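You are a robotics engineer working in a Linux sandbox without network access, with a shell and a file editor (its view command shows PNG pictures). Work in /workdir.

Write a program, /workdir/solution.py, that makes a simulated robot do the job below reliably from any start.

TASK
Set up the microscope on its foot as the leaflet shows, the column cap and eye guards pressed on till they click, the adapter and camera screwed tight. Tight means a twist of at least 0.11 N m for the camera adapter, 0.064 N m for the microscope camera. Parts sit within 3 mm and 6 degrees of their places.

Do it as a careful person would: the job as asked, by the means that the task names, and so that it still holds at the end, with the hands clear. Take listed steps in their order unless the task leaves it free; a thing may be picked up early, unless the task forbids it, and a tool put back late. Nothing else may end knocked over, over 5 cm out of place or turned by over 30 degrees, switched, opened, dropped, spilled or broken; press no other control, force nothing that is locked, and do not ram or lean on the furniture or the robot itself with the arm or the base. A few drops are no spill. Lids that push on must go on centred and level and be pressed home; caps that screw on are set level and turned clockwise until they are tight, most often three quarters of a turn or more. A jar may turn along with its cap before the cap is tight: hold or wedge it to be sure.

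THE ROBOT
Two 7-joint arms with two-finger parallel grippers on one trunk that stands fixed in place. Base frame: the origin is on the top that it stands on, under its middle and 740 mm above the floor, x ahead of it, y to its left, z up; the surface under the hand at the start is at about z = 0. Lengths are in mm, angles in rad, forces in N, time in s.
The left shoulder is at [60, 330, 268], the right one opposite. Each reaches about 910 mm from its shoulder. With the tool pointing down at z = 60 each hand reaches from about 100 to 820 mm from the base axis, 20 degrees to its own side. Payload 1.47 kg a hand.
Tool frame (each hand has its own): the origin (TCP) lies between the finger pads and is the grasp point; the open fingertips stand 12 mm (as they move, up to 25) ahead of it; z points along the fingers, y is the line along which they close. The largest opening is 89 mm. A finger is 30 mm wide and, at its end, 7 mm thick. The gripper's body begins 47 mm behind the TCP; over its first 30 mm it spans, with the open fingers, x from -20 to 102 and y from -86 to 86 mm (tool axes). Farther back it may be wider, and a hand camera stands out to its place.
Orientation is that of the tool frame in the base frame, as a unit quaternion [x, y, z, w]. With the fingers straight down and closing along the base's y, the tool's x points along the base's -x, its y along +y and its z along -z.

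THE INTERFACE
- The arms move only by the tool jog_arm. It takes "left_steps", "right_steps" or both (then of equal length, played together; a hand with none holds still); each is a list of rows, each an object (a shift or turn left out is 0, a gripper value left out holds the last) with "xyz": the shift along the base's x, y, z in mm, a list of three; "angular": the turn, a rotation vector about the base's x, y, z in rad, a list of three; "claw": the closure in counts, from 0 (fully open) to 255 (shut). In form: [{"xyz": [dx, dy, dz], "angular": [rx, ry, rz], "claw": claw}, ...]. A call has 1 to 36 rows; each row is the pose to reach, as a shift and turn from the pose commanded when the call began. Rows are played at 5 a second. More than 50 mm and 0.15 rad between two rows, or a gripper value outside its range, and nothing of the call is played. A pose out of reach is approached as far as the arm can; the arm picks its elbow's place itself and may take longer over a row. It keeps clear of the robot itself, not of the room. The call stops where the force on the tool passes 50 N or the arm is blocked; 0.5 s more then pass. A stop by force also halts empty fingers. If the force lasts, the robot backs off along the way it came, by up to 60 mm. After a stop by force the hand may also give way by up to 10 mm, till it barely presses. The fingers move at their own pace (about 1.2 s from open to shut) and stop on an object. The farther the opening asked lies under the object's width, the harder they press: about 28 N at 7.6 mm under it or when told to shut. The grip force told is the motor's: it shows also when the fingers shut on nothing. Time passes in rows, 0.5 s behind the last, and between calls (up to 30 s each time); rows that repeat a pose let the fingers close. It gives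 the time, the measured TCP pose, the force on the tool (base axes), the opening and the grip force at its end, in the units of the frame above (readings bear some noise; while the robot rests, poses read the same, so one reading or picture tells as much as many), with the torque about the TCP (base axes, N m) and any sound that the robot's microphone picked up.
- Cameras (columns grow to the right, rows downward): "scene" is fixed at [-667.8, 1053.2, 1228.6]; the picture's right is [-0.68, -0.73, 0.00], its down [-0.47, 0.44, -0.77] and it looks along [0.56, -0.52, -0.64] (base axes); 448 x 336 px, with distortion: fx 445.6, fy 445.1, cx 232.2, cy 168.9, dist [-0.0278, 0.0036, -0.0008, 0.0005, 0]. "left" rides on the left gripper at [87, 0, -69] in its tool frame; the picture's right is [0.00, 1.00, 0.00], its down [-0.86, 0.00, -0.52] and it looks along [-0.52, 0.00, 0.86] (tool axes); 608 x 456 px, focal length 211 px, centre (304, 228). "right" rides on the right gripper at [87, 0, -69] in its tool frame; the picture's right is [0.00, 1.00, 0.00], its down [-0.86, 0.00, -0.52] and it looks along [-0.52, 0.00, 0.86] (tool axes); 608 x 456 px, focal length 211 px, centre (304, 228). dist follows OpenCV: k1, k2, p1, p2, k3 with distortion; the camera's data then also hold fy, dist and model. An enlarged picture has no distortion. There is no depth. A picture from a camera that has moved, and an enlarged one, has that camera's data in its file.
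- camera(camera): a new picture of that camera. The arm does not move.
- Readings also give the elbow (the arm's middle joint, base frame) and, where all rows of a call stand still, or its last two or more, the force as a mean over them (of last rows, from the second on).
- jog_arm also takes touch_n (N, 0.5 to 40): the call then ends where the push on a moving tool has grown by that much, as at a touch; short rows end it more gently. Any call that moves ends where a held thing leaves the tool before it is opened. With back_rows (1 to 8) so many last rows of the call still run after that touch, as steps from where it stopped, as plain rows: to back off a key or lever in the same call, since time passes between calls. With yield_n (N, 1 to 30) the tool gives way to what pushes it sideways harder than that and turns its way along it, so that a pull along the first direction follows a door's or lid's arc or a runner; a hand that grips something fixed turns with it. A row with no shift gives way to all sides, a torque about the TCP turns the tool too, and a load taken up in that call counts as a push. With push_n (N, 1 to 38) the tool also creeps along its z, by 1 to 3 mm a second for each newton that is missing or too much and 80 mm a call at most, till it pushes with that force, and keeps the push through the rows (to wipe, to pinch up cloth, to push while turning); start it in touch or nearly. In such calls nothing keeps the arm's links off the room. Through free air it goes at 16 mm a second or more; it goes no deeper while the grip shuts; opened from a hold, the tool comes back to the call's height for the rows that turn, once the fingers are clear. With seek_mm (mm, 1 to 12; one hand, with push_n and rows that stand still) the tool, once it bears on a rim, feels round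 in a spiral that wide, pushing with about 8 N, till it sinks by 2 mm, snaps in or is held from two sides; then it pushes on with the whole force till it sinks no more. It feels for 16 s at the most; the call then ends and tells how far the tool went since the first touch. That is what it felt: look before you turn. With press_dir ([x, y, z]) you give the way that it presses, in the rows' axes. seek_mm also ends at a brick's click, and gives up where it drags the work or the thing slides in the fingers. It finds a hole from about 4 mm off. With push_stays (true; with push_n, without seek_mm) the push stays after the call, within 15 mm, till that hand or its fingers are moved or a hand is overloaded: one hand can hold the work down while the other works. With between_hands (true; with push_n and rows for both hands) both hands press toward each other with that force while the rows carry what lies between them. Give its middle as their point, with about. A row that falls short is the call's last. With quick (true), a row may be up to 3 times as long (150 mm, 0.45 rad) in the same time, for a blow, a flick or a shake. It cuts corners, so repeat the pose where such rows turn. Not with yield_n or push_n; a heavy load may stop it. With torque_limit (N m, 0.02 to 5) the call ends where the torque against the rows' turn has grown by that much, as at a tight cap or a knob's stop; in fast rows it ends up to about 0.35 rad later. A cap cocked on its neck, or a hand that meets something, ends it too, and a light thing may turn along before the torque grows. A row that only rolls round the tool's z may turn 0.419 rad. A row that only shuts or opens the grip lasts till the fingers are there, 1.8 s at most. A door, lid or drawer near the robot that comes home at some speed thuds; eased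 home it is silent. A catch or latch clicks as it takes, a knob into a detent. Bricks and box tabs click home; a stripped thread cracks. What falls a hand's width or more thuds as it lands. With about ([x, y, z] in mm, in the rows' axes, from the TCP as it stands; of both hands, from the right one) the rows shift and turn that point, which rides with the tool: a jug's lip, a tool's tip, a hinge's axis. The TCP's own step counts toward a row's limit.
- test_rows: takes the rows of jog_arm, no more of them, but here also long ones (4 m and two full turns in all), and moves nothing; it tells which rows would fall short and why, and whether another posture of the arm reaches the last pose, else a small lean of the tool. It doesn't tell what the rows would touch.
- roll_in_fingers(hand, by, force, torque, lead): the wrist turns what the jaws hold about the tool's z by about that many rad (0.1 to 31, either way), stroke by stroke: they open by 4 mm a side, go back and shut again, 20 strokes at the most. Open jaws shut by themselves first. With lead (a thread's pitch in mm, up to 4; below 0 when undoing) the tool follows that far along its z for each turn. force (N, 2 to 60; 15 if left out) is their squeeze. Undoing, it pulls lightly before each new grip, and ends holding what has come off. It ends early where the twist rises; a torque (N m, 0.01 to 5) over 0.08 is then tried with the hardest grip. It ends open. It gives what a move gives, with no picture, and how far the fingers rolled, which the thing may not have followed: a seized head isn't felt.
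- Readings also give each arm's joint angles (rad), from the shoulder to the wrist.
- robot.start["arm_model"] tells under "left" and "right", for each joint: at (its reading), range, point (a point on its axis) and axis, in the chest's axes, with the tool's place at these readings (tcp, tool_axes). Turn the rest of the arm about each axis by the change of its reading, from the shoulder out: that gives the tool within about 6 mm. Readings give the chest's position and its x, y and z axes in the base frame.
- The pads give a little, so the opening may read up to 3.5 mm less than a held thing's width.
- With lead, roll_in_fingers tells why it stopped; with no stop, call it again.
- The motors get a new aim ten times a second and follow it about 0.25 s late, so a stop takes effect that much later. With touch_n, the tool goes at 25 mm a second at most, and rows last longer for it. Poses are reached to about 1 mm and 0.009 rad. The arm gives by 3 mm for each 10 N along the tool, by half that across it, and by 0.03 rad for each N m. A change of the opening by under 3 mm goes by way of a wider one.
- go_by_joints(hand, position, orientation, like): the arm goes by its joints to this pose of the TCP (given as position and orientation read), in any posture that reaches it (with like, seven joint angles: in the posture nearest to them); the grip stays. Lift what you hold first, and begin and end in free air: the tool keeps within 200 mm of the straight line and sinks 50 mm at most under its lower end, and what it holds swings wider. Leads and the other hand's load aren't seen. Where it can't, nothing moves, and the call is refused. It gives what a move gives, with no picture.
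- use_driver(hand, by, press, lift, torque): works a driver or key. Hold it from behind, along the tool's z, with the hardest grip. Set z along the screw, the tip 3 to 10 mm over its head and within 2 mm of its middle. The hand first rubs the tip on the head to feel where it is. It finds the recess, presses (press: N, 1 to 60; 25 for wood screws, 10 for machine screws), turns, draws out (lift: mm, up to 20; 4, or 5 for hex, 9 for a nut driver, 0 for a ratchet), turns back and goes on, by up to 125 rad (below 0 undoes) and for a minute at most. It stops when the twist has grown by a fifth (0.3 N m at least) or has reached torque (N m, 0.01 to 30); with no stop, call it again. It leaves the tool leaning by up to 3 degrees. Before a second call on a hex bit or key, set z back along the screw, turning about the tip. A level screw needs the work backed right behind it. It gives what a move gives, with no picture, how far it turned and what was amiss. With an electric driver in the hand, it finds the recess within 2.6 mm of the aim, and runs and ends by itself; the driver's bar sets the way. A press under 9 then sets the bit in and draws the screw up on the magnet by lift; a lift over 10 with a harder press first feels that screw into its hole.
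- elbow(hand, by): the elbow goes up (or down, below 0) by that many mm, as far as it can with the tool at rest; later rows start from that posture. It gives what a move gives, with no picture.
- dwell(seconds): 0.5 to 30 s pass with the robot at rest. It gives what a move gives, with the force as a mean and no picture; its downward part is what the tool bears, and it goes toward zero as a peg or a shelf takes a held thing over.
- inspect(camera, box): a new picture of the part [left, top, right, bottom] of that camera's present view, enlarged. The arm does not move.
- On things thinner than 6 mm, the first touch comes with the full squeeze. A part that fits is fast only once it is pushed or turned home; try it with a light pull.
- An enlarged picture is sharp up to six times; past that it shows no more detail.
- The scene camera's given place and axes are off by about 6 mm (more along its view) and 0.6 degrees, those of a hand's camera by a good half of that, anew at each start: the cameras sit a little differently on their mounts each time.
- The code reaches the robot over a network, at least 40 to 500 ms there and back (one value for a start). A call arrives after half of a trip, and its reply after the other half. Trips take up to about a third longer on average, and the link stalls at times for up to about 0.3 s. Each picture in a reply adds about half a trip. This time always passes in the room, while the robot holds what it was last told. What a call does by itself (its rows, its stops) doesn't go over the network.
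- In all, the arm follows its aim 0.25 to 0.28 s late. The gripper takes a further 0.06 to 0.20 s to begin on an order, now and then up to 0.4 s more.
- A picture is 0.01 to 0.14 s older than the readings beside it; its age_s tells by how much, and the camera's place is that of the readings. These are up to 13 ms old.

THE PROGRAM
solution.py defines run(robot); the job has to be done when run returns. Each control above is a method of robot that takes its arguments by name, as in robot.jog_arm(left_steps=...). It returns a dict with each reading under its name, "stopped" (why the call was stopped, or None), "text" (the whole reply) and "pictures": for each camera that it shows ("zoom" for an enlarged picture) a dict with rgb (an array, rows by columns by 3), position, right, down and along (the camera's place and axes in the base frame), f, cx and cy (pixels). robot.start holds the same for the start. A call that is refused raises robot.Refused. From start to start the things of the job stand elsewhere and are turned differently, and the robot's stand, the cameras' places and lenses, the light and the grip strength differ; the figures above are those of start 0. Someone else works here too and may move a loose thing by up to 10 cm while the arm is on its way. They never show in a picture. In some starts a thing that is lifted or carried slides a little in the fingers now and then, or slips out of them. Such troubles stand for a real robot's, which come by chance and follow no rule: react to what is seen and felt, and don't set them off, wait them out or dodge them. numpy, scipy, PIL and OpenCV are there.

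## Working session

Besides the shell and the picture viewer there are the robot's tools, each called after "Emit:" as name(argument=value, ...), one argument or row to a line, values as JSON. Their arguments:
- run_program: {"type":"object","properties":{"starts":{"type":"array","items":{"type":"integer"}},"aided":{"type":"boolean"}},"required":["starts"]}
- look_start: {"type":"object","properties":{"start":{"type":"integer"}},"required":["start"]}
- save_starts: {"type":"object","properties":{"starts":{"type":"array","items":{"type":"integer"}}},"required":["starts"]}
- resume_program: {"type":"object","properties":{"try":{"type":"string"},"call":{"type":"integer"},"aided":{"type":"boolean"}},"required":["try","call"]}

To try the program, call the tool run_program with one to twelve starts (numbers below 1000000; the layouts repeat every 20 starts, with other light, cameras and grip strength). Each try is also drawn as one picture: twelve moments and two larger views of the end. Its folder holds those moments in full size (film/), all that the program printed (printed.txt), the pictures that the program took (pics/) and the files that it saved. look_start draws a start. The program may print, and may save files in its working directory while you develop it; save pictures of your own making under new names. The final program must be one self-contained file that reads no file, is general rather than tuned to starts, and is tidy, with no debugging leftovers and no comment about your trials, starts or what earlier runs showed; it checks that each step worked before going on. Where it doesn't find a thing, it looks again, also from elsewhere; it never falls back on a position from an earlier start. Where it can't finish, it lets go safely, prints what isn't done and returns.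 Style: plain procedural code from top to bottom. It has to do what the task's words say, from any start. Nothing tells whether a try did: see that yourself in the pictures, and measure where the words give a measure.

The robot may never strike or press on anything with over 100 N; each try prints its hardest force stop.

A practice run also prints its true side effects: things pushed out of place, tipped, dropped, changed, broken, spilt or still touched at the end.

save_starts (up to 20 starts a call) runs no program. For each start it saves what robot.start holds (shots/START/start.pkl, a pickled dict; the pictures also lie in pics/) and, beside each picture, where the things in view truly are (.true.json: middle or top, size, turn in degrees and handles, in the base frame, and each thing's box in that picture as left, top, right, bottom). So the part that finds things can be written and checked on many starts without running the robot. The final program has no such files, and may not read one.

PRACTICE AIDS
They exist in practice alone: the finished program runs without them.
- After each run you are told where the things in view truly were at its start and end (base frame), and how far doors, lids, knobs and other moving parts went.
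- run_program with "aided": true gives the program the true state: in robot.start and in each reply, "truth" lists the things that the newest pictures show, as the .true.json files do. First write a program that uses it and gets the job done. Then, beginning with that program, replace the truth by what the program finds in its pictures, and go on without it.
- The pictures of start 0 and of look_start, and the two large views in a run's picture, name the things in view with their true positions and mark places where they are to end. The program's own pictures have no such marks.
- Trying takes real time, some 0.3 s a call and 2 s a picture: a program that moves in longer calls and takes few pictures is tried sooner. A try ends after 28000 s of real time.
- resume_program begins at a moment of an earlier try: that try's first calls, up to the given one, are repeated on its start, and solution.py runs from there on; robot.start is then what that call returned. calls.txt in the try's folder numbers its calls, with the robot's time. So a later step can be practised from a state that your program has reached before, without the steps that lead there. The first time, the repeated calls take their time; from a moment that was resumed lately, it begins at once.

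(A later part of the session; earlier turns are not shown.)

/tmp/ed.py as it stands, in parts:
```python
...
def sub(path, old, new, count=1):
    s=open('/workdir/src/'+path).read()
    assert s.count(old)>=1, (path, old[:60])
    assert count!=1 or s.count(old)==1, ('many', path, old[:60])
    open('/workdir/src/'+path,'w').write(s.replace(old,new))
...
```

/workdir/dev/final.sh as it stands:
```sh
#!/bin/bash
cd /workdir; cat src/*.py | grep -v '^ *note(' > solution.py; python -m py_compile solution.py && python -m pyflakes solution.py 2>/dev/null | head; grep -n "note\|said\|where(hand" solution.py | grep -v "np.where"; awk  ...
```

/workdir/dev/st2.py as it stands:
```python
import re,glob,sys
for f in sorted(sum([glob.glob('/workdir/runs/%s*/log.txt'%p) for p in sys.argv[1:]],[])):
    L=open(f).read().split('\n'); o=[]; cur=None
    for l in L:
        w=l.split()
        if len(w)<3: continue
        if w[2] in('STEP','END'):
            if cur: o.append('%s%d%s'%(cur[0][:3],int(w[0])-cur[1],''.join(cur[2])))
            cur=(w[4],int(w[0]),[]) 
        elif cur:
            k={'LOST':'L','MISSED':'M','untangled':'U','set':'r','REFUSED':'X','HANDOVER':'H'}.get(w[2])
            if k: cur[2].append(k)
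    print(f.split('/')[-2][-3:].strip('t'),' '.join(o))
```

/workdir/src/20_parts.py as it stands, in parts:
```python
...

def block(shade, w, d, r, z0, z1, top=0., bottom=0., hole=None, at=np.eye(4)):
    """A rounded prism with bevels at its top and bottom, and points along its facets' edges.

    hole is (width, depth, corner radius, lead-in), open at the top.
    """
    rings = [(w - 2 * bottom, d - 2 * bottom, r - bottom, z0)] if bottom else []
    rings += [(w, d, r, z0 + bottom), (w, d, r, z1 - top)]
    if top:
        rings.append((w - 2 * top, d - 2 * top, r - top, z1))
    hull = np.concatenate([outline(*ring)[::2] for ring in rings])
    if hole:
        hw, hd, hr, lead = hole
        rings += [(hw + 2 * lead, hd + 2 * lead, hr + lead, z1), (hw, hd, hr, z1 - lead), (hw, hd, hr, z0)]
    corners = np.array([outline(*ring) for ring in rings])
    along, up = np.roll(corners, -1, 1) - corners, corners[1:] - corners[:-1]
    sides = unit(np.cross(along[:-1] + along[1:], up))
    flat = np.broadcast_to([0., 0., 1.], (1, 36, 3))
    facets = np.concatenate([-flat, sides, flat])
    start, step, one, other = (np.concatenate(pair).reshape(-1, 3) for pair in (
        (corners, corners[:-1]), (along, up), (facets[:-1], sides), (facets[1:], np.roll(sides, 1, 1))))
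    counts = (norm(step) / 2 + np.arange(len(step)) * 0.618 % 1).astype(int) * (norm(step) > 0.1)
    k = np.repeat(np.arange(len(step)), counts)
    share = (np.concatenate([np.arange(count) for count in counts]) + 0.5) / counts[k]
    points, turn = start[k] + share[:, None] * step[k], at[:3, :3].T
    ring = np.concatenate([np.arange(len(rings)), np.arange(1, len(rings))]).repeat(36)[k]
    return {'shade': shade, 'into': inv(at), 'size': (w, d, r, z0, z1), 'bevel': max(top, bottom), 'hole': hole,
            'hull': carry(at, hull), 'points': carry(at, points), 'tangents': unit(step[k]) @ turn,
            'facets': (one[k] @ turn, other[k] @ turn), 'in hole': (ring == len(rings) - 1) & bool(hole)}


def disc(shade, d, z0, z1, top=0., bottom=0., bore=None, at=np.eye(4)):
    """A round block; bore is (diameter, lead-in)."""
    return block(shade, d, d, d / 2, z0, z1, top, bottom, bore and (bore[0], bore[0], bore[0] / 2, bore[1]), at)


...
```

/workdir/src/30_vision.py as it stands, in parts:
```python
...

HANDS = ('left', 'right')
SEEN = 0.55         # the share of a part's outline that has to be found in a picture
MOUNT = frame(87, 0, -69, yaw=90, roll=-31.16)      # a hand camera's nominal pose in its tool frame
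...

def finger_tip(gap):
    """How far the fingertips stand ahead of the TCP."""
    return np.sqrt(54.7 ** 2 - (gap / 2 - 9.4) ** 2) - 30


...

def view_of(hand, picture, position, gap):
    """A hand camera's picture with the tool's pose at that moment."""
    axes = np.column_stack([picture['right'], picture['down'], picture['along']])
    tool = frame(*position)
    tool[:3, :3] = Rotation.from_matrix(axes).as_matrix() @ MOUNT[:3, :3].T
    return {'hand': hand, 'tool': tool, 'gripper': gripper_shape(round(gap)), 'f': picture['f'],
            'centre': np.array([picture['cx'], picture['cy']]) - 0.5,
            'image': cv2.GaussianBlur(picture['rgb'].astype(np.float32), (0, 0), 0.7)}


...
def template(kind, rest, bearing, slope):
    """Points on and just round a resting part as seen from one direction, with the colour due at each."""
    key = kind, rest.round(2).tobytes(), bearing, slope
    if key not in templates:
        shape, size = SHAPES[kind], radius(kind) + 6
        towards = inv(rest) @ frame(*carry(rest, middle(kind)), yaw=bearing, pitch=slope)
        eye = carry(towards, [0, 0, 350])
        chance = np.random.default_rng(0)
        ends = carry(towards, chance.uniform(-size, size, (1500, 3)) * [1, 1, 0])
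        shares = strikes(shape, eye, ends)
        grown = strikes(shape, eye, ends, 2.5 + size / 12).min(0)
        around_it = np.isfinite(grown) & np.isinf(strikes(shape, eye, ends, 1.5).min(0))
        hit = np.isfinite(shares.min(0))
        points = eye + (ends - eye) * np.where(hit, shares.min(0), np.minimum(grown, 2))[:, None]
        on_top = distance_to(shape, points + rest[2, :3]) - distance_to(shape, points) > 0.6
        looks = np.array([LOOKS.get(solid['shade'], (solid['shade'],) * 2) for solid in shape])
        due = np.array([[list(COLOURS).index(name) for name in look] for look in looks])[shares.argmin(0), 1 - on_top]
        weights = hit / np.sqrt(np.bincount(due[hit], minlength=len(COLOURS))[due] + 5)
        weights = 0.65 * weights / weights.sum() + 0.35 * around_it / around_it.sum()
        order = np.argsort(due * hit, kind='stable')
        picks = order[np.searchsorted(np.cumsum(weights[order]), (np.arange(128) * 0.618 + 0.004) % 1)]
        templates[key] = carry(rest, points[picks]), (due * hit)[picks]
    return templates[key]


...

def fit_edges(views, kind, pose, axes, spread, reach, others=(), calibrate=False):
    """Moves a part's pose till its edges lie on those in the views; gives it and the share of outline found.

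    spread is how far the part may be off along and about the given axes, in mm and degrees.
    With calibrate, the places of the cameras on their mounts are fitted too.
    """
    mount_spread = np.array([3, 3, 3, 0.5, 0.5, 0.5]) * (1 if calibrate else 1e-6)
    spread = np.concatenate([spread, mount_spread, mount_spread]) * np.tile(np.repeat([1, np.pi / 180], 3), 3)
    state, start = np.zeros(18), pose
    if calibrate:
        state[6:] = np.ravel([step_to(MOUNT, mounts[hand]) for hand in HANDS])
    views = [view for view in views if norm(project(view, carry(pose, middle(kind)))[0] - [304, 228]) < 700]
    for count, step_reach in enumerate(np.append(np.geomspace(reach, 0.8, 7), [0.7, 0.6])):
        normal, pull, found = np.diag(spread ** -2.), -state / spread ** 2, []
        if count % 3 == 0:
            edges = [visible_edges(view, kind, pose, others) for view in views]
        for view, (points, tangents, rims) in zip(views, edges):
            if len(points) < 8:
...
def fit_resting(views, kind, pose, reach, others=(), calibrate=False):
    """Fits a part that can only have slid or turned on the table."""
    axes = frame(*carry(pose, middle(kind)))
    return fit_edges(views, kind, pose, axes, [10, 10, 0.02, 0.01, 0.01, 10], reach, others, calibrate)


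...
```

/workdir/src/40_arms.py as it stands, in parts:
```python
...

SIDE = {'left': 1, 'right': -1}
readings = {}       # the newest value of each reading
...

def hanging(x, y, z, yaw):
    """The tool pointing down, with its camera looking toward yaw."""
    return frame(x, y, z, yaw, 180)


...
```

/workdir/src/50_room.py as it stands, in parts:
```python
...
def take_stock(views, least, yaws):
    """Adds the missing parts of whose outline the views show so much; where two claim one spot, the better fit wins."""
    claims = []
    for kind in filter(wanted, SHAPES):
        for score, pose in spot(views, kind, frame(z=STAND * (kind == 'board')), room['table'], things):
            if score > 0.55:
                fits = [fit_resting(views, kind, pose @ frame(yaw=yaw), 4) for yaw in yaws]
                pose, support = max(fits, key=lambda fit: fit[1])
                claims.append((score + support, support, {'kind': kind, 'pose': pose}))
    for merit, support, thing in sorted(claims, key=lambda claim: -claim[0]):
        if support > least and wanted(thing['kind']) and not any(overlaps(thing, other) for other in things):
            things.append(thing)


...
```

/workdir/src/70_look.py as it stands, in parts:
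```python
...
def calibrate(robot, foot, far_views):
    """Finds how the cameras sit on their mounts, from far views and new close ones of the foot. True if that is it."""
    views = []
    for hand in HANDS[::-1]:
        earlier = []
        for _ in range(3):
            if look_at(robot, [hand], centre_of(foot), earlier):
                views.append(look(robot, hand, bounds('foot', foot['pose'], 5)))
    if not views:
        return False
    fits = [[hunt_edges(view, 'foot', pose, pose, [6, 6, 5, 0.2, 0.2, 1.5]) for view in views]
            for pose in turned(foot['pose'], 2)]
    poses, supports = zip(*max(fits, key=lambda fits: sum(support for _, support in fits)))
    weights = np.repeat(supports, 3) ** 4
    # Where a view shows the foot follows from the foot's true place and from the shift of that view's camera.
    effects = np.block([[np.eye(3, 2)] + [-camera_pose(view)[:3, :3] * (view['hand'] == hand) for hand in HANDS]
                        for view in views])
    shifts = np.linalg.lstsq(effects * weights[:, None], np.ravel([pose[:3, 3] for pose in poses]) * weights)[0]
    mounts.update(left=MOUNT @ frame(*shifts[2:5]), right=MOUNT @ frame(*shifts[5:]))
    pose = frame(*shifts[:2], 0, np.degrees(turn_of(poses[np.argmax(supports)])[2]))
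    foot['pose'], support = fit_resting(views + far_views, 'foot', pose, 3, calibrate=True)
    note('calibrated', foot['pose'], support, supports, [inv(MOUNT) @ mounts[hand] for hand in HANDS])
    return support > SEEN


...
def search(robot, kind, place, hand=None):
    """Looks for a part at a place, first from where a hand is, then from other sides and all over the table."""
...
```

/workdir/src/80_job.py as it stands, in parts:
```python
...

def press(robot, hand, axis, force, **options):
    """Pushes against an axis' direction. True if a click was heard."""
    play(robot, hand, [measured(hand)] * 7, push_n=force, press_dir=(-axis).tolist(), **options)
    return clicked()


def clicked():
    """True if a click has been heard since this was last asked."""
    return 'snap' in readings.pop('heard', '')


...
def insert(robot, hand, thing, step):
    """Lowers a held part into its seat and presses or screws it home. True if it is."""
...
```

```bash
cd /workdir; python - <<'E'
import sys,re,os; sys.path.insert(0,'dev')
from ed import *
s=open('src/20_parts.py').read()
a=s.index('def block'); b=s.index('def disc')
s=s[:a]+re.sub(r'\bcorners\b','vertices',s[a:b])+s[b:]
open('src/20_parts.py','w').write(s)
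V='30_vision.py'
sub(V,"for name in look] for look in looks]","for name in pair] for pair in looks]")
s=open('src/'+V).read()
s=s.replace('calibrate=False','with_mounts=False').replace('With calibrate,','With with_mounts,').replace('(1 if calibrate else','(1 if with_mounts else').replace('if calibrate:','if with_mounts:').replace('others, calibrate)','others, with_mounts)')
s=s.replace("With with_mounts, the places of the cameras on their mounts are fitted too.","with_mounts fits the places of the cameras on their mounts too.")
a=s.index('def finger_tip'); b=s.index('def view_of'); moved=s[a:b]; s=s[:a]+s[b:]
s=s.replace("HANDS = ('left', 'right')\n",'')
open('src/'+V,'w').write(s)
sub('70_look.py','calibrate=True','with_mounts=True')
sub('50_room.py','for merit, support, thing in sorted','for _, support, thing in sorted')
os.rename('src/40_arms.py','src/25_arms.py')
sub('25_arms.py',"SIDE = {","HANDS = ('left', 'right')\nSIDE = {")
sub('25_arms.py','def hanging(',moved+'def hanging(')
s=open('src/80_job.py').read()
m=re.search(r'def clicked.*?\n\n\n(?=def )',s,re.S); k=m.group(0); s=s.replace(k,'').replace('def press(',k+'def press('); open('src/80_job.py','w').write(s)
E
dev/final.sh; python dev/lint.py | grep -v "shadow"; grep -n -B3 -A1 "^# -----" solution.py | head -90; dev/mk.sh
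```

```text
1915 solution.py
unused globals ['run']
15-from scipy.spatial.transform import Rotation
16-
17-
18:# ------------------------------------------------------------------ frames
19-
--
85-    return norm(A[:3, 3] - B[:3, 3]), np.degrees(norm(turn_of(inv(A) @ B)))
86-
87-
88:# ------------------------------------------------------------------ shapes
89-
--
198-
199-REVERSIBLE = ('sleeve', 'guard')      # the same at both ends
200-
201:# ------------------------------------------------------------------ arms
202-
--
365-            break
366-        play(robot, hand, line(measured(hand), goal))
367-
368:# ------------------------------------------------------------------ pictures
369-
--
490-    return planes.ravel()[(which * 458 + v) * 610 + u]
491-
492-
493:# ------------------------------------------------------------------ finding parts by their colours
494-
--
644-    return sorted(spots, key=lambda entry: -entry[0])
645-
646-
647:# ------------------------------------------------------------------ measuring parts by their edges
648-
--
781-            for step in starts]
782-    return fits[np.argmax([fit[1] - 0.004 * norm(step / limits) ** 2 for fit, step in zip(fits, starts)])]
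783-
784:# ------------------------------------------------------------------ what is where
785-
--
910-    return float(np.sqrt(np.clip(depth, 0, 60).mean(-1)).max())
911-
912-
913:# ------------------------------------------------------------------ choosing grips and ways
914-
--
1228-    return best[1]
1229-
1230-
1231:# ------------------------------------------------------------------ getting about and looking
1232-
--
1518-        thing.update(pose=pose, way=seat[:3, 2] * max(step['depth'] + HOVER - (inv(seat) @ pose)[2, 3], 50))
1519-    return support > SEEN
1520-
1521:# ------------------------------------------------------------------ handling
1522-
--
1855-    return False
1856-
1857-
1858:# ------------------------------------------------------------------ the job
1859-
```

```bash
cd /workdir; python - <<'E'
import glob
for f in sorted(glob.glob('src/*.py'))[1:]:
    s=open(f).read().strip('\n'); open(f,'w').write('\n\n'+s+'\n')
f='src/10_geometry.py'; s=open(f).read().rstrip('\n'); open(f,'w').write(s+'\n')
E
dev/final.sh; grep -n -B3 "^# -----" solution.py | grep -c -- "-$"; python dev/lint.py | grep -v shadow; dev/mk.sh; cp -r src dev/src_v5
```

```text
1919 solution.py
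32
unused globals ['run']
```

Emit:
run_program(
  starts=[100,101,102,103,104,105,106,107,108,109,110,111],
)

```text
start 100: the program ran to its end; ended at 1737 s after 681 calls; force stops 0; side effects: none; picture: runs/026_start100/film.png
truly, at the start (base frame, mm): microscope foot middle [370.0, 150.0, 39.0], turned -90.0 degrees; board clamp middle [391.0, 311.0, 8.0], turned -48.0 degrees; practice board middle [272.0, 405.0, 14.0], turned -90.0 degrees; spot lamp middle [237.0, 310.0, 34.0], turned 9.0 degrees; spot lamp middle [472.0, 434.0, 34.0], turned 157.0 degrees; microscope column middle [628.0, 376.0, 97.0], turned 4.0 degrees; spacer sleeve middle [378.0, 538.0, 18.0], turned -127.0 degrees; focus bracket middle [575.0, 251.0, 32.0], turned 100.0 degrees; zoom body middle [152.0, 190.0, 48.0], turned 173.0 degrees; prism head middle [443.0, -68.0, 35.0], turned 63.0 degrees; microscope eyepiece middle [225.0, 5.0, 25.0], turned -176.0 degrees; microscope eyepiece middle [452.0, -213.0, 25.0], turned 121.0 degrees; column cap middle [509.0, 363.0, 7.0], turned -41.0 degrees; eye guard middle [175.0, 74.0, 7.0], turned 180.0 degrees; eye guard middle [134.0, -257.0, 7.0], turned -137.0 degrees; camera adapter middle [341.0, -53.0, 18.0], turned -91.0 degrees
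truly, at the end (base frame, mm): microscope foot middle [370.0, 150.0, 39.0], turned -90.0 degrees; board clamp middle [355.0, 150.0, 26.0], turned -90.0 degrees; practice board middle [355.0, 150.0, 32.0], turned -90.0 degrees; spot lamp middle [355.0, 93.0, 52.0], turned 90.0 degrees; spot lamp middle [355.0, 207.0, 52.0], turned -89.0 degrees; microscope column middle [450.0, 150.0, 115.0], turned 90.0 degrees; spacer sleeve middle [450.0, 150.0, 96.0], turned 90.0 degrees; focus bracket middle [556.0, 120.0, 41.0], turned 123.0 degrees; zoom body middle [152.0, 190.0, 48.0], turned 173.0 degrees; prism head middle [443.0, -68.0, 35.0], turned 63.0 degrees; microscope eyepiece middle [225.0, 5.0, 25.0], turned -176.0 degrees; microscope eyepiece middle [452.0, -213.0, 25.0], turned 121.0 degrees; column cap middle [509.0, 363.0, 7.0], turned -41.0 degrees; eye guard middle [175.0, 74.0, 7.0], turned 180.0 degrees; eye guard middle [134.0, -257.0, 7.0], turned -137.0 degrees; camera adapter middle [341.0, -53.0, 18.0], turned -91.0 degrees
Not done: bracket, cap, zoom, head, eyepiece, eyepiece, guard, guard, adapter, camera

start 101: the program ran to its end; ended at 1552 s after 569 calls; force stops 0; side effects: none; picture: runs/026_start101/film.png
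truly, at the start (base frame, mm): microscope foot middle [367.0, 47.0, 39.0], turned -97.0 degrees; board clamp middle [196.0, 210.0, 8.0], turned 140.0 degrees; practice board middle [272.0, 305.0, 14.0], turned -90.0 degrees; spot lamp middle [564.0, 246.0, 34.0], turned -134.0 degrees; spot lamp middle [140.0, 450.0, 34.0], turned 11.0 degrees; microscope column middle [477.0, 260.0, 97.0], turned 168.0 degrees; spacer sleeve middle [536.0, 148.0, 18.0], turned 9.0 degrees; focus bracket middle [374.0, 378.0, 32.0], turned -175.0 degrees; zoom body middle [369.0, -380.0, 48.0], turned 74.0 degrees; prism head middle [436.0, -167.0, 35.0], turned -80.0 degrees; microscope eyepiece middle [177.0, -97.0, 25.0], turned 124.0 degrees; microscope eyepiece middle [340.0, -196.0, 25.0], turned -80.0 degrees; column cap middle [458.0, 461.0, 7.0], turned -38.0 degrees; eye guard middle [304.0, -113.0, 7.0], turned 99.0 degrees; eye guard middle [437.0, -291.0, 7.0], turned -20.0 degrees; camera adapter middle [260.0, -374.0, 18.0], turned 116.0 degrees
truly, at the end (base frame, mm): microscope foot middle [367.0, 47.0, 39.0], turned -97.0 degrees; board clamp middle [353.0, 48.0, 26.0], turned 83.0 degrees; practice board middle [353.0, 48.0, 32.0], turned -97.0 degrees; spot lamp middle [360.0, 105.0, 52.0], turned -97.0 degrees; spot lamp middle [345.0, -8.0, 52.0], turned 83.0 degrees; microscope column middle [446.0, 37.0, 115.0], turned 83.0 degrees; spacer sleeve middle [447.0, 37.0, 96.0], turned -97.0 degrees; focus bracket middle [393.0, 44.0, 145.0], turned -97.0 degrees; zoom body middle [352.0, 50.0, 151.0], turned -97.0 degrees; prism head middle [346.0, 50.0, 219.0], turned -96.0 degrees; microscope eyepiece middle [310.0, 86.0, 248.0], turned 84.0 degrees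; microscope eyepiece middle [304.0, 24.0, 248.0], turned -41.0 degrees; column cap middle [445.0, 38.0, 211.0], turned -65.0 degrees; eye guard middle [295.0, 87.0, 269.0], turned 157.0 degrees; eye guard middle [288.0, 26.0, 269.0], turned -158.0 degrees; camera adapter middle [373.0, 48.0, 251.0], turned -58.0 degrees
The microscope is set up.

start 102: the program ran to its end; ended at 1481 s after 567 calls; force stops 0; side effects: none; picture: runs/026_start102/film.png
truly, at the start (base frame, mm): microscope foot middle [177.0, -130.0, 39.0], turned 15.0 degrees; board clamp middle [334.0, -71.0, 8.0], turned 80.0 degrees; practice board middle [222.0, 55.0, 14.0], turned -90.0 degrees; spot lamp middle [393.0, 102.0, 34.0], turned 20.0 degrees; spot lamp middle [409.0, 228.0, 34.0], turned 97.0 degrees; microscope column middle [286.0, 124.0, 97.0], turned -2.0 degrees; spacer sleeve middle [116.0, 194.0, 18.0], turned 169.0 degrees; focus bracket middle [599.0, -10.0, 32.0], turned 102.0 degrees; zoom body middle [503.0, -140.0, 48.0], turned 151.0 degrees; prism head middle [421.0, -433.0, 35.0], turned 92.0 degrees; microscope eyepiece middle [90.0, -444.0, 25.0], turned -53.0 degrees; microscope eyepiece middle [403.0, -329.0, 25.0], turned -172.0 degrees; column cap middle [476.0, 48.0, 7.0], turned 106.0 degrees; eye guard middle [400.0, -597.0, 7.0], turned 120.0 degrees; eye guard middle [226.0, -306.0, 7.0], turned -115.0 degrees; camera adapter middle [337.0, -410.0, 18.0], turned 179.0 degrees
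truly, at the end (base frame, mm): microscope foot middle [177.0, -130.0, 39.0], turned 15.0 degrees; board clamp middle [180.0, -144.0, 26.0], turned -165.0 degrees; practice board middle [180.0, -145.0, 32.0], turned 15.0 degrees; spot lamp middle [126.0, -159.0, 52.0], turned 16.0 degrees; spot lamp middle [236.0, -129.0, 52.0], turned -165.0 degrees; microscope column middle [155.0, -53.0, 115.0], turned 15.0 degrees; spacer sleeve middle [155.0, -53.0, 96.0], turned -164.0 degrees; focus bracket middle [170.0, -105.0, 145.0], turned 15.0 degrees; zoom body middle [180.0, -146.0, 151.0], turned 15.0 degrees; prism head middle [182.0, -152.0, 219.0], turned 16.0 degrees; microscope eyepiece middle [163.0, -199.0, 248.0], turned 31.0 degrees; microscope eyepiece middle [222.0, -182.0, 248.0], turned -26.0 degrees; column cap middle [156.0, -54.0, 211.0], turned 141.0 degrees; eye guard middle [227.0, -197.0, 269.0], turned 146.0 degrees; eye guard middle [167.0, -214.0, 269.0], turned -29.0 degrees; camera adapter middle [175.0, -126.0, 251.0], turned -155.0 degrees
The microscope is set up.

start 103: the program ran to its end; ended at 1154 s after 536 calls; force stops 0; side effects: none; picture: runs/026_start103/film.png
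truly, at the start (base frame, mm): microscope foot middle [297.0, 193.0, 39.0], turned -88.0 degrees; board clamp middle [169.0, 370.0, 8.0], turned -127.0 degrees; practice board middle [272.0, 405.0, 14.0], turned -90.0 degrees; spot lamp middle [431.0, 439.0, 34.0], turned -159.0 degrees; spot lamp middle [329.0, 565.0, 34.0], turned -128.0 degrees; microscope column middle [499.0, 570.0, 97.0], turned 165.0 degrees; spacer sleeve middle [484.0, 175.0, 18.0], turned -1.0 degrees; focus bracket middle [515.0, 336.0, 32.0], turned 75.0 degrees; zoom body middle [178.0, -21.0, 48.0], turned -159.0 degrees; prism head middle [384.0, -28.0, 35.0], turned -131.0 degrees; microscope eyepiece middle [255.0, -239.0, 25.0], turned -64.0 degrees; microscope eyepiece middle [494.0, -58.0, 25.0], turned 143.0 degrees; column cap middle [359.0, 331.0, 7.0], turned 156.0 degrees; eye guard middle [498.0, 47.0, 7.0], turned 100.0 degrees; eye guard middle [363.0, -175.0, 7.0], turned 160.0 degrees; camera adapter middle [170.0, -220.0, 18.0], turned 8.0 degrees
truly, at the end (base frame, mm): microscope foot middle [297.0, 193.0, 39.0], turned -88.0 degrees; board clamp middle [282.0, 193.0, 26.0], turned -87.0 degrees; practice board middle [282.0, 193.0, 32.0], turned -87.0 degrees; spot lamp middle [280.0, 250.0, 52.0], turned -88.0 degrees; spot lamp middle [284.0, 136.0, 52.0], turned 92.0 degrees; microscope column middle [377.0, 196.0, 115.0], turned 92.0 degrees; spacer sleeve middle [377.0, 196.0, 96.0], turned -87.0 degrees; focus bracket middle [322.0, 194.0, 145.0], turned -88.0 degrees; zoom body middle [282.0, 191.0, 151.0], turned -88.0 degrees; prism head middle [275.0, 191.0, 219.0], turned -87.0 degrees; microscope eyepiece middle [237.0, 157.0, 248.0], turned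 -20.0 degrees; microscope eyepiece middle [234.0, 219.0, 248.0], turned -128.0 degrees; column cap middle [376.0, 196.0, 211.0], turned 94.0 degrees; eye guard middle [218.0, 218.0, 269.0], turned -163.0 degrees; eye guard middle [222.0, 156.0, 269.0], turned 82.0 degrees; camera adapter middle [302.0, 192.0, 251.0], turned 154.0 degrees
The microscope is set up.

start 104: the program ran to its end; ended at 1143 s after 502 calls; force stops 0; side effects: none; picture: runs/026_start104/film.png
truly, at the start (base frame, mm): microscope foot middle [367.0, -138.0, 39.0], turned -93.0 degrees; board clamp middle [355.0, 217.0, 8.0], turned -86.0 degrees; practice board middle [272.0, 105.0, 14.0], turned -90.0 degrees; spot lamp middle [134.0, 187.0, 34.0], turned 82.0 degrees; spot lamp middle [462.0, 198.0, 34.0], turned -85.0 degrees; microscope column middle [424.0, 9.0, 97.0], turned 30.0 degrees; spacer sleeve middle [589.0, 115.0, 18.0], turned 0.0 degrees; focus bracket middle [573.0, -28.0, 32.0], turned -172.0 degrees; zoom body middle [154.0, -148.0, 48.0], turned 100.0 degrees; prism head middle [370.0, -397.0, 35.0], turned -109.0 degrees; microscope eyepiece middle [142.0, -452.0, 25.0], turned -25.0 degrees; microscope eyepiece middle [433.0, -492.0, 25.0], turned -2.0 degrees; column cap middle [541.0, 266.0, 7.0], turned 64.0 degrees; eye guard middle [470.0, -280.0, 7.0], turned -135.0 degrees; eye guard middle [214.0, -361.0, 7.0], turned 158.0 degrees; camera adapter middle [174.0, -267.0, 18.0], turned -116.0 degrees
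truly, at the end (base frame, mm): microscope foot middle [367.0, -138.0, 39.0], turned -93.0 degrees; board clamp middle [352.0, -137.0, 26.0], turned -94.0 degrees; practice board middle [352.0, -137.0, 32.0], turned -94.0 degrees; spot lamp middle [349.0, -194.0, 52.0], turned 87.0 degrees; spot lamp middle [355.0, -80.0, 52.0], turned -93.0 degrees; microscope column middle [447.0, -142.0, 115.0], turned -93.0 degrees; spacer sleeve middle [447.0, -142.0, 96.0], turned -93.0 degrees; focus bracket middle [393.0, -139.0, 145.0], turned -93.0 degrees; zoom body middle [351.0, -136.0, 151.0], turned -95.0 degrees; prism head middle [345.0, -136.0, 219.0], turned -94.0 degrees; microscope eyepiece middle [308.0, -103.0, 248.0], turned 34.0 degrees; microscope eyepiece middle [304.0, -164.0, 248.0], turned -135.0 degrees; column cap middle [446.0, -142.0, 211.0], turned -8.0 degrees; eye guard middle [288.0, -163.0, 269.0], turned -22.0 degrees; eye guard middle [292.0, -102.0, 269.0], turned -88.0 degrees; camera adapter middle [372.0, -138.0, 251.0], turned -147.0 degrees
The microscope is set up.

start 105: the program ran to its end; ended at 1360 s after 532 calls; force stops 0; side effects: none; picture: runs/026_start105/film.png
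truly, at the start (base frame, mm): microscope foot middle [402.0, -344.0, 39.0], turned -92.0 degrees; board clamp middle [214.0, -303.0, 8.0], turned -125.0 degrees; practice board middle [272.0, -95.0, 14.0], turned -90.0 degrees; spot lamp middle [351.0, -47.0, 34.0], turned 138.0 degrees; spot lamp middle [433.0, 58.0, 34.0], turned -163.0 degrees; microscope column middle [383.0, -186.0, 97.0], turned -40.0 degrees; spacer sleeve middle [166.0, -86.0, 18.0], turned 153.0 degrees; focus bracket middle [553.0, -94.0, 32.0], turned 83.0 degrees; zoom body middle [395.0, -641.0, 48.0], turned -41.0 degrees; prism head middle [421.0, -523.0, 35.0], turned 172.0 degrees; microscope eyepiece middle [414.0, -740.0, 25.0], turned -54.0 degrees; microscope eyepiece middle [220.0, -515.0, 25.0], turned 4.0 degrees; column cap middle [641.0, -276.0, 7.0], turned -68.0 degrees; eye guard middle [255.0, -571.0, 7.0], turned 127.0 degrees; eye guard middle [156.0, -416.0, 7.0], turned -143.0 degrees; camera adapter middle [121.0, -578.0, 18.0], turned 166.0 degrees
truly, at the end (base frame, mm): microscope foot middle [402.0, -344.0, 39.0], turned -92.0 degrees; board clamp middle [387.0, -343.0, 26.0], turned 89.0 degrees; practice board middle [387.0, -344.0, 32.0], turned -92.0 degrees; spot lamp middle [385.0, -401.0, 52.0], turned 88.0 degrees; spot lamp middle [388.0, -287.0, 52.0], turned -92.0 degrees; microscope column middle [481.0, -346.0, 115.0], turned 88.0 degrees; spacer sleeve middle [481.0, -346.0, 96.0], turned 88.0 degrees; focus bracket middle [427.0, -344.0, 145.0], turned -91.0 degrees; zoom body middle [386.0, -343.0, 151.0], turned -91.0 degrees; prism head middle [380.0, -343.0, 219.0], turned -91.0 degrees; microscope eyepiece middle [340.0, -373.0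, 248.0], turned -16.0 degrees; microscope eyepiece middle [341.0, -311.0, 248.0], turned 19.0 degrees; column cap middle [480.0, -346.0, 211.0], turned -64.0 degrees; eye guard middle [325.0, -373.0, 269.0], turned 107.0 degrees; eye guard middle [325.0, -311.0, 269.0], turned -146.0 degrees; camera adapter middle [407.0, -343.0, 251.0], turned -170.0 degrees
The microscope is set up.

start 106: the program ran to its end; ended at 1062 s after 494 calls; force stops 0; side effects: none; picture: runs/026_start106/film.png
truly, at the start (base frame, mm): microscope foot middle [349.0, -97.0, 39.0], turned -89.0 degrees; board clamp middle [327.0, 221.0, 8.0], turned -115.0 degrees; practice board middle [222.0, 155.0, 14.0], turned -90.0 degrees; spot lamp middle [443.0, 164.0, 34.0], turned -72.0 degrees; spot lamp middle [386.0, 320.0, 34.0], turned -134.0 degrees; microscope column middle [46.0, 217.0, 97.0], turned 42.0 degrees; spacer sleeve middle [521.0, 116.0, 18.0], turned 18.0 degrees; focus bracket middle [392.0, 47.0, 32.0], turned -89.0 degrees; zoom body middle [339.0, -398.0, 48.0], turned 59.0 degrees; prism head middle [392.0, -257.0, 35.0], turned -94.0 degrees; microscope eyepiece middle [216.0, -217.0, 25.0], turned 103.0 degrees; microscope eyepiece middle [226.0, -342.0, 25.0], turned 2.0 degrees; column cap middle [117.0, 211.0, 7.0], turned -68.0 degrees; eye guard middle [234.0, -493.0, 7.0], turned 169.0 degrees; eye guard middle [127.0, -178.0, 7.0], turned -164.0 degrees; camera adapter middle [159.0, -92.0, 18.0], turned 73.0 degrees
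truly, at the end (base frame, mm): microscope foot middle [349.0, -97.0, 39.0], turned -89.0 degrees; board clamp middle [334.0, -98.0, 26.0], turned 91.0 degrees; practice board middle [334.0, -98.0, 32.0], turned -89.0 degrees; spot lamp middle [332.0, -41.0, 52.0], turned -89.0 degrees; spot lamp middle [335.0, -155.0, 52.0], turned 91.0 degrees; microscope column middle [46.0, 217.0, 97.0], turned 42.0 degrees; spacer sleeve middle [521.0, 116.0, 18.0], turned 18.0 degrees; focus bracket middle [392.0, 47.0, 32.0], turned -89.0 degrees; zoom body middle [339.0, -398.0, 48.0], turned 59.0 degrees; prism head middle [392.0, -257.0, 35.0], turned -94.0 degrees; microscope eyepiece middle [216.0, -217.0, 25.0], turned 103.0 degrees; microscope eyepiece middle [226.0, -342.0, 25.0], turned 2.0 degrees; column cap middle [117.0, 211.0, 7.0], turned -68.0 degrees; eye guard middle [234.0, -493.0, 7.0], turned 169.0 degrees; eye guard middle [127.0, -178.0, 7.0], turned -164.0 degrees; camera adapter middle [159.0, -92.0, 18.0], turned 73.0 degrees
Not done: column, sleeve, bracket, cap, zoom, head, eyepiece, eyepiece, guard, guard, adapter, camera

start 107: the program ran to its end; ended at 1185 s after 503 calls; force stops 0; side effects: none; picture: runs/026_start107/film.png
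truly, at the start (base frame, mm): microscope foot middle [373.0, -38.0, 39.0], turned -90.0 degrees; board clamp middle [229.0, 111.0, 8.0], turned 61.0 degrees; practice board middle [272.0, 205.0, 14.0], turned -90.0 degrees; spot lamp middle [575.0, 189.0, 34.0], turned -172.0 degrees; spot lamp middle [331.0, 360.0, 34.0], turned 54.0 degrees; microscope column middle [638.0, 250.0, 97.0], turned -51.0 degrees; spacer sleeve middle [503.0, 120.0, 18.0], turned -36.0 degrees; focus bracket middle [635.0, 60.0, 32.0], turned 26.0 degrees; zoom body middle [177.0, -5.0, 48.0], turned 77.0 degrees; prism head middle [444.0, -216.0, 35.0], turned -116.0 degrees; microscope eyepiece middle [203.0, -139.0, 25.0], turned -116.0 degrees; column cap middle [136.0, 129.0, 7.0], turned -174.0 degrees; eye guard middle [169.0, -394.0, 7.0], turned 83.0 degrees; eye guard middle [429.0, -464.0, 7.0], turned 119.0 degrees; camera adapter middle [284.0, -159.0, 18.0], turned 160.0 degrees; microscope camera middle [379.0, -392.0, 20.0], turned -131.0 degrees
truly, at the end (base frame, mm): microscope foot middle [373.0, -38.0, 39.0], turned -90.0 degrees; board clamp middle [359.0, -38.0, 26.0], turned 90.0 degrees; practice board middle [358.0, -37.0, 32.0], turned -90.0 degrees; spot lamp middle [358.0, 19.0, 52.0], turned -89.0 degrees; spot lamp middle [358.0, -95.0, 52.0], turned 90.0 degrees; microscope column middle [453.0, -37.0, 115.0], turned -90.0 degrees; spacer sleeve middle [453.0, -37.0, 96.0], turned -90.0 degrees; focus bracket middle [398.0, -37.0, 145.0], turned -90.0 degrees; zoom body middle [357.0, -37.0, 151.0], turned -91.0 degrees; prism head middle [350.0, -37.0, 219.0], turned -89.0 degrees; microscope eyepiece middle [311.0, -7.0, 248.0], turned 162.0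 degrees; microscope eyepiece middle [311.0, -69.0, 248.0], turned 116.0 degrees; column cap middle [452.0, -37.0, 211.0], turned 140.0 degrees; eye guard middle [295.0, -7.0, 269.0], turned 166.0 degrees; eye guard middle [296.0, -69.0, 269.0], turned 36.0 degrees; camera adapter middle [377.0, -37.0, 251.0], turned -13.0 degrees
The microscope is set up.

start 108: the program ran to its end; ended at 1791 s after 832 calls; force stops 0; side effects: ms eye1 on the floor; ms cup1 on the floor; picture: runs/026_start108/film.png
truly, at the start (base frame, mm): microscope foot middle [380.0, -237.0, 39.0], turned -79.0 degrees; board clamp middle [123.0, -176.0, 8.0], turned 30.0 degrees; practice board middle [272.0, 55.0, 14.0], turned -90.0 degrees; spot lamp middle [554.0, -47.0, 34.0], turned 32.0 degrees; spot lamp middle [418.0, 60.0, 34.0], turned -107.0 degrees; microscope column middle [361.0, 107.0, 97.0], turned -80.0 degrees; spacer sleeve middle [633.0, 6.0, 18.0], turned -27.0 degrees; focus bracket middle [397.0, -53.0, 32.0], turned -92.0 degrees; zoom body middle [278.0, -473.0, 48.0], turned -90.0 degrees; prism head middle [429.0, -429.0, 35.0], turned 71.0 degrees; microscope eyepiece middle [183.0, -579.0, 25.0], turned 104.0 degrees; microscope eyepiece middle [501.0, -552.0, 25.0], turned 70.0 degrees; column cap middle [254.0, 142.0, 7.0], turned -78.0 degrees; eye guard middle [495.0, -616.0, 7.0], turned 103.0 degrees; eye guard middle [214.0, -256.0, 7.0], turned 167.0 degrees; camera adapter middle [142.0, -263.0, 18.0], turned -106.0 degrees
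truly, at the end (base frame, mm): microscope foot middle [450.0, -361.0, 39.0], turned -16.0 degrees; board clamp middle [446.0, -376.0, 26.0], turned 164.0 degrees; practice board middle [446.0, -376.0, 32.0], turned -16.0 degrees; spot lamp middle [392.0, -359.0, 52.0], turned -16.0 degrees; spot lamp middle [501.0, -391.0, 52.0], turned 164.0 degrees; microscope column middle [473.0, -285.0, 115.0], turned 164.0 degrees; spacer sleeve middle [473.0, -284.0, 96.0], turned -16.0 degrees; focus bracket middle [458.0, -337.0, 145.0], turned -16.0 degrees; zoom body middle [447.0, -377.0, 151.0], turned -19.0 degrees; prism head middle [513.0, -520.0, 28.0], turned 23.0 degrees; microscope eyepiece middle [403.0, -769.0, 15.0], turned -135.0 degrees; column cap middle [473.0, -286.0, 211.0], turned -153.0 degrees; eye guard middle [382.0, -753.0, 17.0], turned 48.0 degrees; camera adapter middle [491.0, -121.0, 18.0], turned 88.0 degrees; microscope camera middle [167.0, -415.0, 20.0], turned -144.0 degrees; clamp bar middle [250.0, 670.0, 5.0], turned 0.0 degrees
Not done: adapter, camera

start 109: the program ran to its end; ended at 1125 s after 507 calls; force stops 0; side effects: none; picture: runs/026_start109/film.png
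truly, at the start (base frame, mm): microscope foot middle [392.0, 20.0, 39.0], turned -89.0 degrees; board clamp middle [182.0, 330.0, 8.0], turned 104.0 degrees; practice board middle [272.0, 305.0, 14.0], turned -90.0 degrees; spot lamp middle [415.0, 160.0, 34.0], turned 102.0 degrees; spot lamp middle [177.0, 121.0, 34.0], turned 56.0 degrees; microscope column middle [569.0, 28.0, 97.0], turned -166.0 degrees; spacer sleeve middle [555.0, 205.0, 18.0], turned 28.0 degrees; focus bracket middle [403.0, 251.0, 32.0], turned -91.0 degrees; zoom body middle [168.0, -204.0, 48.0], turned -12.0 degrees; prism head middle [312.0, -168.0, 35.0], turned 114.0 degrees; microscope eyepiece middle [448.0, -321.0, 25.0], turned 91.0 degrees; microscope eyepiece middle [315.0, -342.0, 25.0], turned 1.0 degrees; column cap middle [520.0, 359.0, 7.0], turned -47.0 degrees; eye guard middle [133.0, -25.0, 7.0], turned -176.0 degrees; eye guard middle [179.0, -283.0, 7.0], turned -88.0 degrees; camera adapter middle [433.0, -151.0, 18.0], turned -7.0 degrees
truly, at the end (base frame, mm): microscope foot middle [393.0, 20.0, 39.0], turned -89.0 degrees; board clamp middle [378.0, 19.0, 26.0], turned -89.0 degrees; practice board middle [378.0, 19.0, 32.0], turned -89.0 degrees; spot lamp middle [376.0, 77.0, 52.0], turned -89.0 degrees; spot lamp middle [378.0, -37.0, 52.0], turned 90.0 degrees; microscope column middle [472.0, 21.0, 115.0], turned 91.0 degrees; spacer sleeve middle [472.0, 22.0, 96.0], turned 91.0 degrees; focus bracket middle [418.0, 21.0, 145.0], turned -89.0 degrees; zoom body middle [376.0, 21.0, 151.0], turned 89.0 degrees; prism head middle [370.0, 21.0, 219.0], turned -91.0 degrees; column cap middle [471.0, 22.0, 211.0], turned -99.0 degrees; camera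 adapter middle [397.0, 21.0, 251.0], turned -127.0 degrees; microscope camera middle [396.0, 21.0, 283.0], turned 175.0 degrees; silicone pad middle [288.0, 615.0, 14.0], turned -90.0 degrees; pressure plate middle [382.0, 615.0, 16.0], turned -90.0 degrees; thumb nut middle [475.0, 622.0, 7.0], turned 90.0 degrees
The microscope is set up.

start 110: the program ran to its end; ended at 1109 s after 501 calls; force stops 0; side effects: none; picture: runs/026_start110/film.png
truly, at the start (base frame, mm): microscope foot middle [293.0, 67.0, 39.0], turned -89.0 degrees; board clamp middle [476.0, 388.0, 8.0], turned 95.0 degrees; practice board middle [272.0, 305.0, 14.0], turned -90.0 degrees; spot lamp middle [449.0, 308.0, 34.0], turned 175.0 degrees; spot lamp middle [546.0, 255.0, 34.0], turned -32.0 degrees; microscope column middle [531.0, 502.0, 97.0], turned -62.0 degrees; spacer sleeve middle [567.0, 173.0, 18.0], turned -74.0 degrees; focus bracket middle [356.0, 210.0, 32.0], turned -89.0 degrees; zoom body middle [231.0, -137.0, 48.0], turned -177.0 degrees; prism head middle [465.0, -250.0, 35.0], turned 87.0 degrees; microscope eyepiece middle [435.0, -346.0, 25.0], turned 40.0 degrees; microscope eyepiece middle [319.0, -139.0, 25.0], turned 109.0 degrees; column cap middle [335.0, 445.0, 7.0], turned 66.0 degrees; eye guard middle [240.0, -261.0, 7.0], turned -143.0 degrees; eye guard middle [385.0, -135.0, 7.0], turned -89.0 degrees; camera adapter middle [141.0, -229.0, 18.0], turned -88.0 degrees
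truly, at the end (base frame, mm): microscope foot middle [293.0, 67.0, 39.0], turned -89.0 degrees; board clamp middle [278.0, 66.0, 26.0], turned -89.0 degrees; practice board middle [278.0, 67.0, 32.0], turned -89.0 degrees; spot lamp middle [280.0, 10.0, 52.0], turned 91.0 degrees; spot lamp middle [277.0, 123.0, 52.0], turned -88.0 degrees; microscope column middle [372.0, 69.0, 115.0], turned 91.0 degrees; spacer sleeve middle [373.0, 70.0, 96.0], turned -89.0 degrees; focus bracket middle [318.0, 68.0, 145.0], turned -89.0 degrees; zoom body middle [276.0, 67.0, 151.0], turned 88.0 degrees; prism head middle [270.0, 67.0, 219.0], turned -91.0 degrees; microscope eyepiece middle [231.0, 99.0, 248.0], turned 108.0 degrees; microscope eyepiece middle [230.0, 37.0, 248.0], turned 167.0 degrees; column cap middle [371.0, 69.0, 211.0], turned -41.0 degrees; eye guard middle [215.0, 99.0, 269.0], turned 108.0 degrees; eye guard middle [215.0, 37.0, 269.0], turned 168.0 degrees; camera adapter middle [297.0, 67.0, 251.0], turned 42.0 degrees
The microscope is set up.

start 111: the program ran to its end; ended at 1953 s after 770 calls; force stops 0; side effects: none; picture: runs/026_start111/film.png
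truly, at the start (base frame, mm): microscope foot middle [263.0, -260.0, 39.0], turned 94.0 degrees; board clamp middle [138.0, -110.0, 8.0], turned 12.0 degrees; practice board middle [272.0, 5.0, 14.0], turned -90.0 degrees; spot lamp middle [428.0, 111.0, 34.0], turned -149.0 degrees; spot lamp middle [535.0, 9.0, 34.0], turned 167.0 degrees; microscope column middle [293.0, 121.0, 97.0], turned -81.0 degrees; spacer sleeve middle [479.0, -251.0, 18.0], turned 0.0 degrees; focus bracket middle [647.0, -109.0, 32.0], turned -169.0 degrees; zoom body middle [223.0, -418.0, 48.0], turned -20.0 degrees; prism head middle [364.0, -423.0, 35.0], turned -178.0 degrees; microscope eyepiece middle [223.0, -659.0, 25.0], turned 115.0 degrees; microscope eyepiece middle [443.0, -682.0, 25.0], turned 138.0 degrees; column cap middle [356.0, -86.0, 7.0], turned 79.0 degrees; eye guard middle [449.0, -522.0, 7.0], turned 118.0 degrees; eye guard middle [383.0, -683.0, 7.0], turned 93.0 degrees; camera adapter middle [406.0, -596.0, 18.0], turned 65.0 degrees
truly, at the end (base frame, mm): microscope foot middle [263.0, -260.0, 39.0], turned 94.0 degrees; board clamp middle [279.0, -259.0, 26.0], turned -86.0 degrees; practice board middle [278.0, -258.0, 32.0], turned 94.0 degrees; spot lamp middle [274.0, -202.0, 52.0], turned -88.0 degrees; spot lamp middle [282.0, -315.0, 52.0], turned 95.0 degrees; microscope column middle [184.0, -266.0, 115.0], turned -86.0 degrees; spacer sleeve middle [184.0, -266.0, 96.0], turned 94.0 degrees; focus bracket middle [238.0, -262.0, 145.0], turned 94.0 degrees; zoom body middle [279.0, -260.0, 151.0], turned 96.0 degrees; prism head middle [285.0, -259.0, 219.0], turned 97.0 degrees; microscope eyepiece middle [328.0, -285.0, 248.0],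 turned 171.0 degrees; column cap middle [185.0, -266.0, 211.0], turned -164.0 degrees; eye guard middle [344.0, -283.0, 269.0], turned -97.0 degrees; camera adapter middle [259.0, -262.0, 251.0], turned 89.0 degrees; microscope camera middle [260.0, -262.0, 283.0], turned -170.0 degrees; screen press middle [360.0, 550.0, 32.0], turned -90.0 degrees
The microscope is set up.
```

```bash
cd /workdir; python dev/st2.py 026; python dev/lg.py 026_start108 'STEP 15 ' 0 60 230
```

```text
100 cla19 boa14L lam19 lam16 col20 sle20 bra520MLL
101 cla17 boa20 lam22 lam42r col24 sle21 bra24 cap25 zoo20 hea25 eye21 eye19 gua23 gua19 ada120LHr cam61
102 cla25 boa20 lam23 lam20 col41L sle22 bra18 cap20 zoo59LL hea24 eye20 eye24 gua21 gua37r ada62 cam65
103 cla52rrL boa23 lam21 lam22 col22 sle23 bra29 cap21 zoo20 hea20 eye18 eye20 gua21 gua19 ada84r cam68
104 cla20 boa19 lam22 lam19 col20 sle23 bra22 cap16 zoo21 hea23 eye19 eye23 gua25 gua37r ada77r cam59
105 cla21 boa20 lam24 lam24 col23 sle23 bra21 cap18 zoo23 hea19 eye18 eye21 gua18 gua48rL ada64 cam91M
106 cla27 boa22 lam21 lam19 col350
107 cla21 boa25 lam23 lam23 col19 sle20 bra20 cap20 zoo19 hea22 eye24 eye24 gua22 gua36r ada65 cam64
108 cla24 boa18 lam19 lam25 col24 sle21 bra18 cap173 zoo17 hea34r eye21 eye19 gua23 gua42r ada300MUrrUrrrrrrrrr
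109 cla35r boa19 lam20 lam20 col21 sle22 bra21 cap19 zoo19 hea18 eye17 eye19 gua33r gua44r ada59 cam65
110 cla19 boa16 lam17 lam18 col19 sle49M bra18 cap22 zoo19 hea17 eye17 eye19 gua25 gua25 ada82r cam64
111 cla82L boa19 lam19 lam17 col104LHr sle20 bra62Lr cap23 zoo18 hea17 eye21 eye21 gua22 gua21 ada148MLLHr cam97Mr
532 STEP 15 adapter 03:49:50 cpu 302 rss 281
532 PLAN adapter 3.82 right [0,3.7,30][-90,30,-180] (adapter [410,90,0.0][-150,0,0.0]) False
534 UNREACHABLE right [139,-266,30][47,30,-180] right hand would fall short: row 18 (row 18: the arm would meet the robot's body; short by 70.0 mm and 0.0 rad; another posture of the arm reaches the last pose)
539 seen adapter [141,-263,0.0][134,0,0.0] 0.78 (0.28 2.59)
540 MISSED adapter None [-0.74,-0.77,49] 46.0
542 PLAN adapter 6.45 right [0,3.7,30][-90,30,-180] (adapter [410,90,0.0][-150,0,0.0]) False
544 UNREACHABLE right [142,-266,30][92,30,-180] right hand would fall short: row 20,21,22,23,24,25,26,27 (row 20: the arm would meet the robot's body; short by 18.0 mm and 0.0 rad; no clear posture reaches the last pose from here)
547 UNREACHABLE right [142,-266,30][92,30,-180] right hand would fall short: row 18,19,20,21 (row 18: the arm would meet the robot's body; short by 53.0 mm and 0.0 rad; no clear posture reaches the last pose from here)
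547 PLAN adapter 8.0 right [0,3.7,30][-90,30,-180] (adapter [410,90,0.0][-150,0,0.0]) False
552 seen adapter [141,-263,0.0][143,0,0.0] 0.79 (1.08 5.6)
555 gripped [05,-0.34,-0.46] 31.5 25.8 [-0.3,-0.2,0.5]
557 travel right [412,86,65][120,29,-179] False None [-273,-352,-23] [0.83,-0.43,09,3.07,09,1.03,0]
559 untangled right [239,-619,400][-90,-0.2,-180] [-0.99,-0.43,02,1.96,01,1.61,0.57]
564 held adapter [2.0,0.2,-2.2][-0.2,0.4,0.2] 0.79
565 set down adapter [410,89,1.0][-149,-0.1,-0.1] 0.99 stopped in row 13 (right hand): TOUCH
567 PLAN adapter 0.12 right [0,0,36][15,0,180] None False
573 seen adapter [411,88,0.0][-17,0,0.0] 0.8 (2.27 2.13)
575 gripped [-0.27,-0.26,-0.15] 31.7 26.2 [0,-0.4,0.5]
579 held adapter [1.0,0.1,-1.5][-0.4,-0.5,0.2] 0.86
579 measured zoom [0,0,0.0][0,0,0] 0.0
579 measured head [0.1,-0.3,0][0,0,0.0] 0.03
582 held adapter [0.4,-0.1,-0.2][0,-0.4,0] 0.85
583 set down adapter [232,-48,2.0][-75,0.2,0.2] 2.0 stopped in row 12 (right hand): TOUCH
588 travel right [409,-288,215][-60,0,180] False None [-4.8,-2.53,-9.4] [0.2,-0.37,08,2.47,04,1.07,1.2]
590 untangled right [239,-620,400][-90,0,-180] [-0.99,-0.43,02,1.96,01,1.61,0.56]
593 measured foot [-0.8,-3.3,0.1][-0.5,-0.2,-0.1] 0.1
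606 recognise foot (([451,-361,0.0][-16,0,0] 1.56
611 confirm [450,-361,0.1][-16,0,0] 0.5 1.2
611 PLAN adapter 0.32 right [0,0,36][-90,0,180] None False
616 seen adapter [232,-47,0.1][169,0,0.0] 0.81 (3.67 4.63)
618 gripped [-0.3,0.81,0.41] 31.0 26.4 [-0.3,0.7,0.6]
624 held adapter [3.3,0.1,-2.3][-0.2,-3.7,0] 0.84
624 measured zoom [0,0,0.0][0,0,0.0] 0.0
624 measured head [2.6,0.6,0.0][1.0,0.4,-0.5] 0.31
629 held adapter [-1.6,0.1,0.7][-0.3,2.7,0] 0.86
630 set down adapter [489,-119,1.9][-119,0,0.2] 1.88 stopped in row 12 (right hand): TOUCH
637 measured foot [-0.4,0.1,0][-0.1,-0.3,-0.1] 0.73
637 PLAN adapter 0.84 right [0,0,36][-45,0,180] None False
641 seen adapter [490,-121,0.1][81,0,0.0] 0.78 (1.28 6.23)
644 gripped [0.02,-0.49,0.13] 32.0 26.2 [0.5,-0.1,-0.6]
649 held adapter [0.9,0.1,-1.4][0.1,0.1,0.1] 0.84
649 measured zoom [0,0,0][0,0,0.0] 0.0
649 measured head [0.5,0.1,-0.1][-0.2,0,0] 0.25
654 held adapter [0.8,0,-0.4][0.2,-1.2,-0.2] 0.91
655 set down adapter [490,-118,2.1][-164,-0.1,0.1] 2.01 stopped in row 12 (right hand): TOUCH
662 measured foot [-0.3,0.1,0.2][0,0,0] 0.73
662 PLAN adapter 1.54 right [0,0,36][0,0,180] None False
666 seen adapter [491,-119,0.0][-13,0,0] 0.75 (1.69 1.98)
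669 gripped [04,04,05] 32.1 25.9 [0,-0.3,0.2]
673 held adapter [3.1,0.1,-1.9][-0.1,-1.5,0.0] 0.92
673 measured zoom [0,0,0][0,0,0.0] 0.0
673 measured head [-4.0,0,0.2][2.7,0.4,0.1] 0.15
677 held adapter [-0.6,0.1,0.4][0.7,0.8,0] 0.85
678 set down adapter [489,-119,1.9][-105,0,-0.2] 1.87 stopped in row 12 (right hand): TOUCH
685 measured foot [0.2,-0.2,0.1][0,0,0.0] 0.73
685 PLAN adapter 2.24 right [0,0,36][135,0,180] None False
689 seen adapter [490,-119,0.1][-93,0,0.0] 0.78 (1.05 3.43)
691 gripped [-0.52,0.46,0.93] 31.7 25.6 [0.2,-0.3,0.4]
696 held adapter [0.6,0.1,-1.4][-0.2,-0.2,0.1] 0.86
696 measured zoom [-0.4,-1.1,0.8][-2.7,-0.2,0.1] 0.86
111 lines
```

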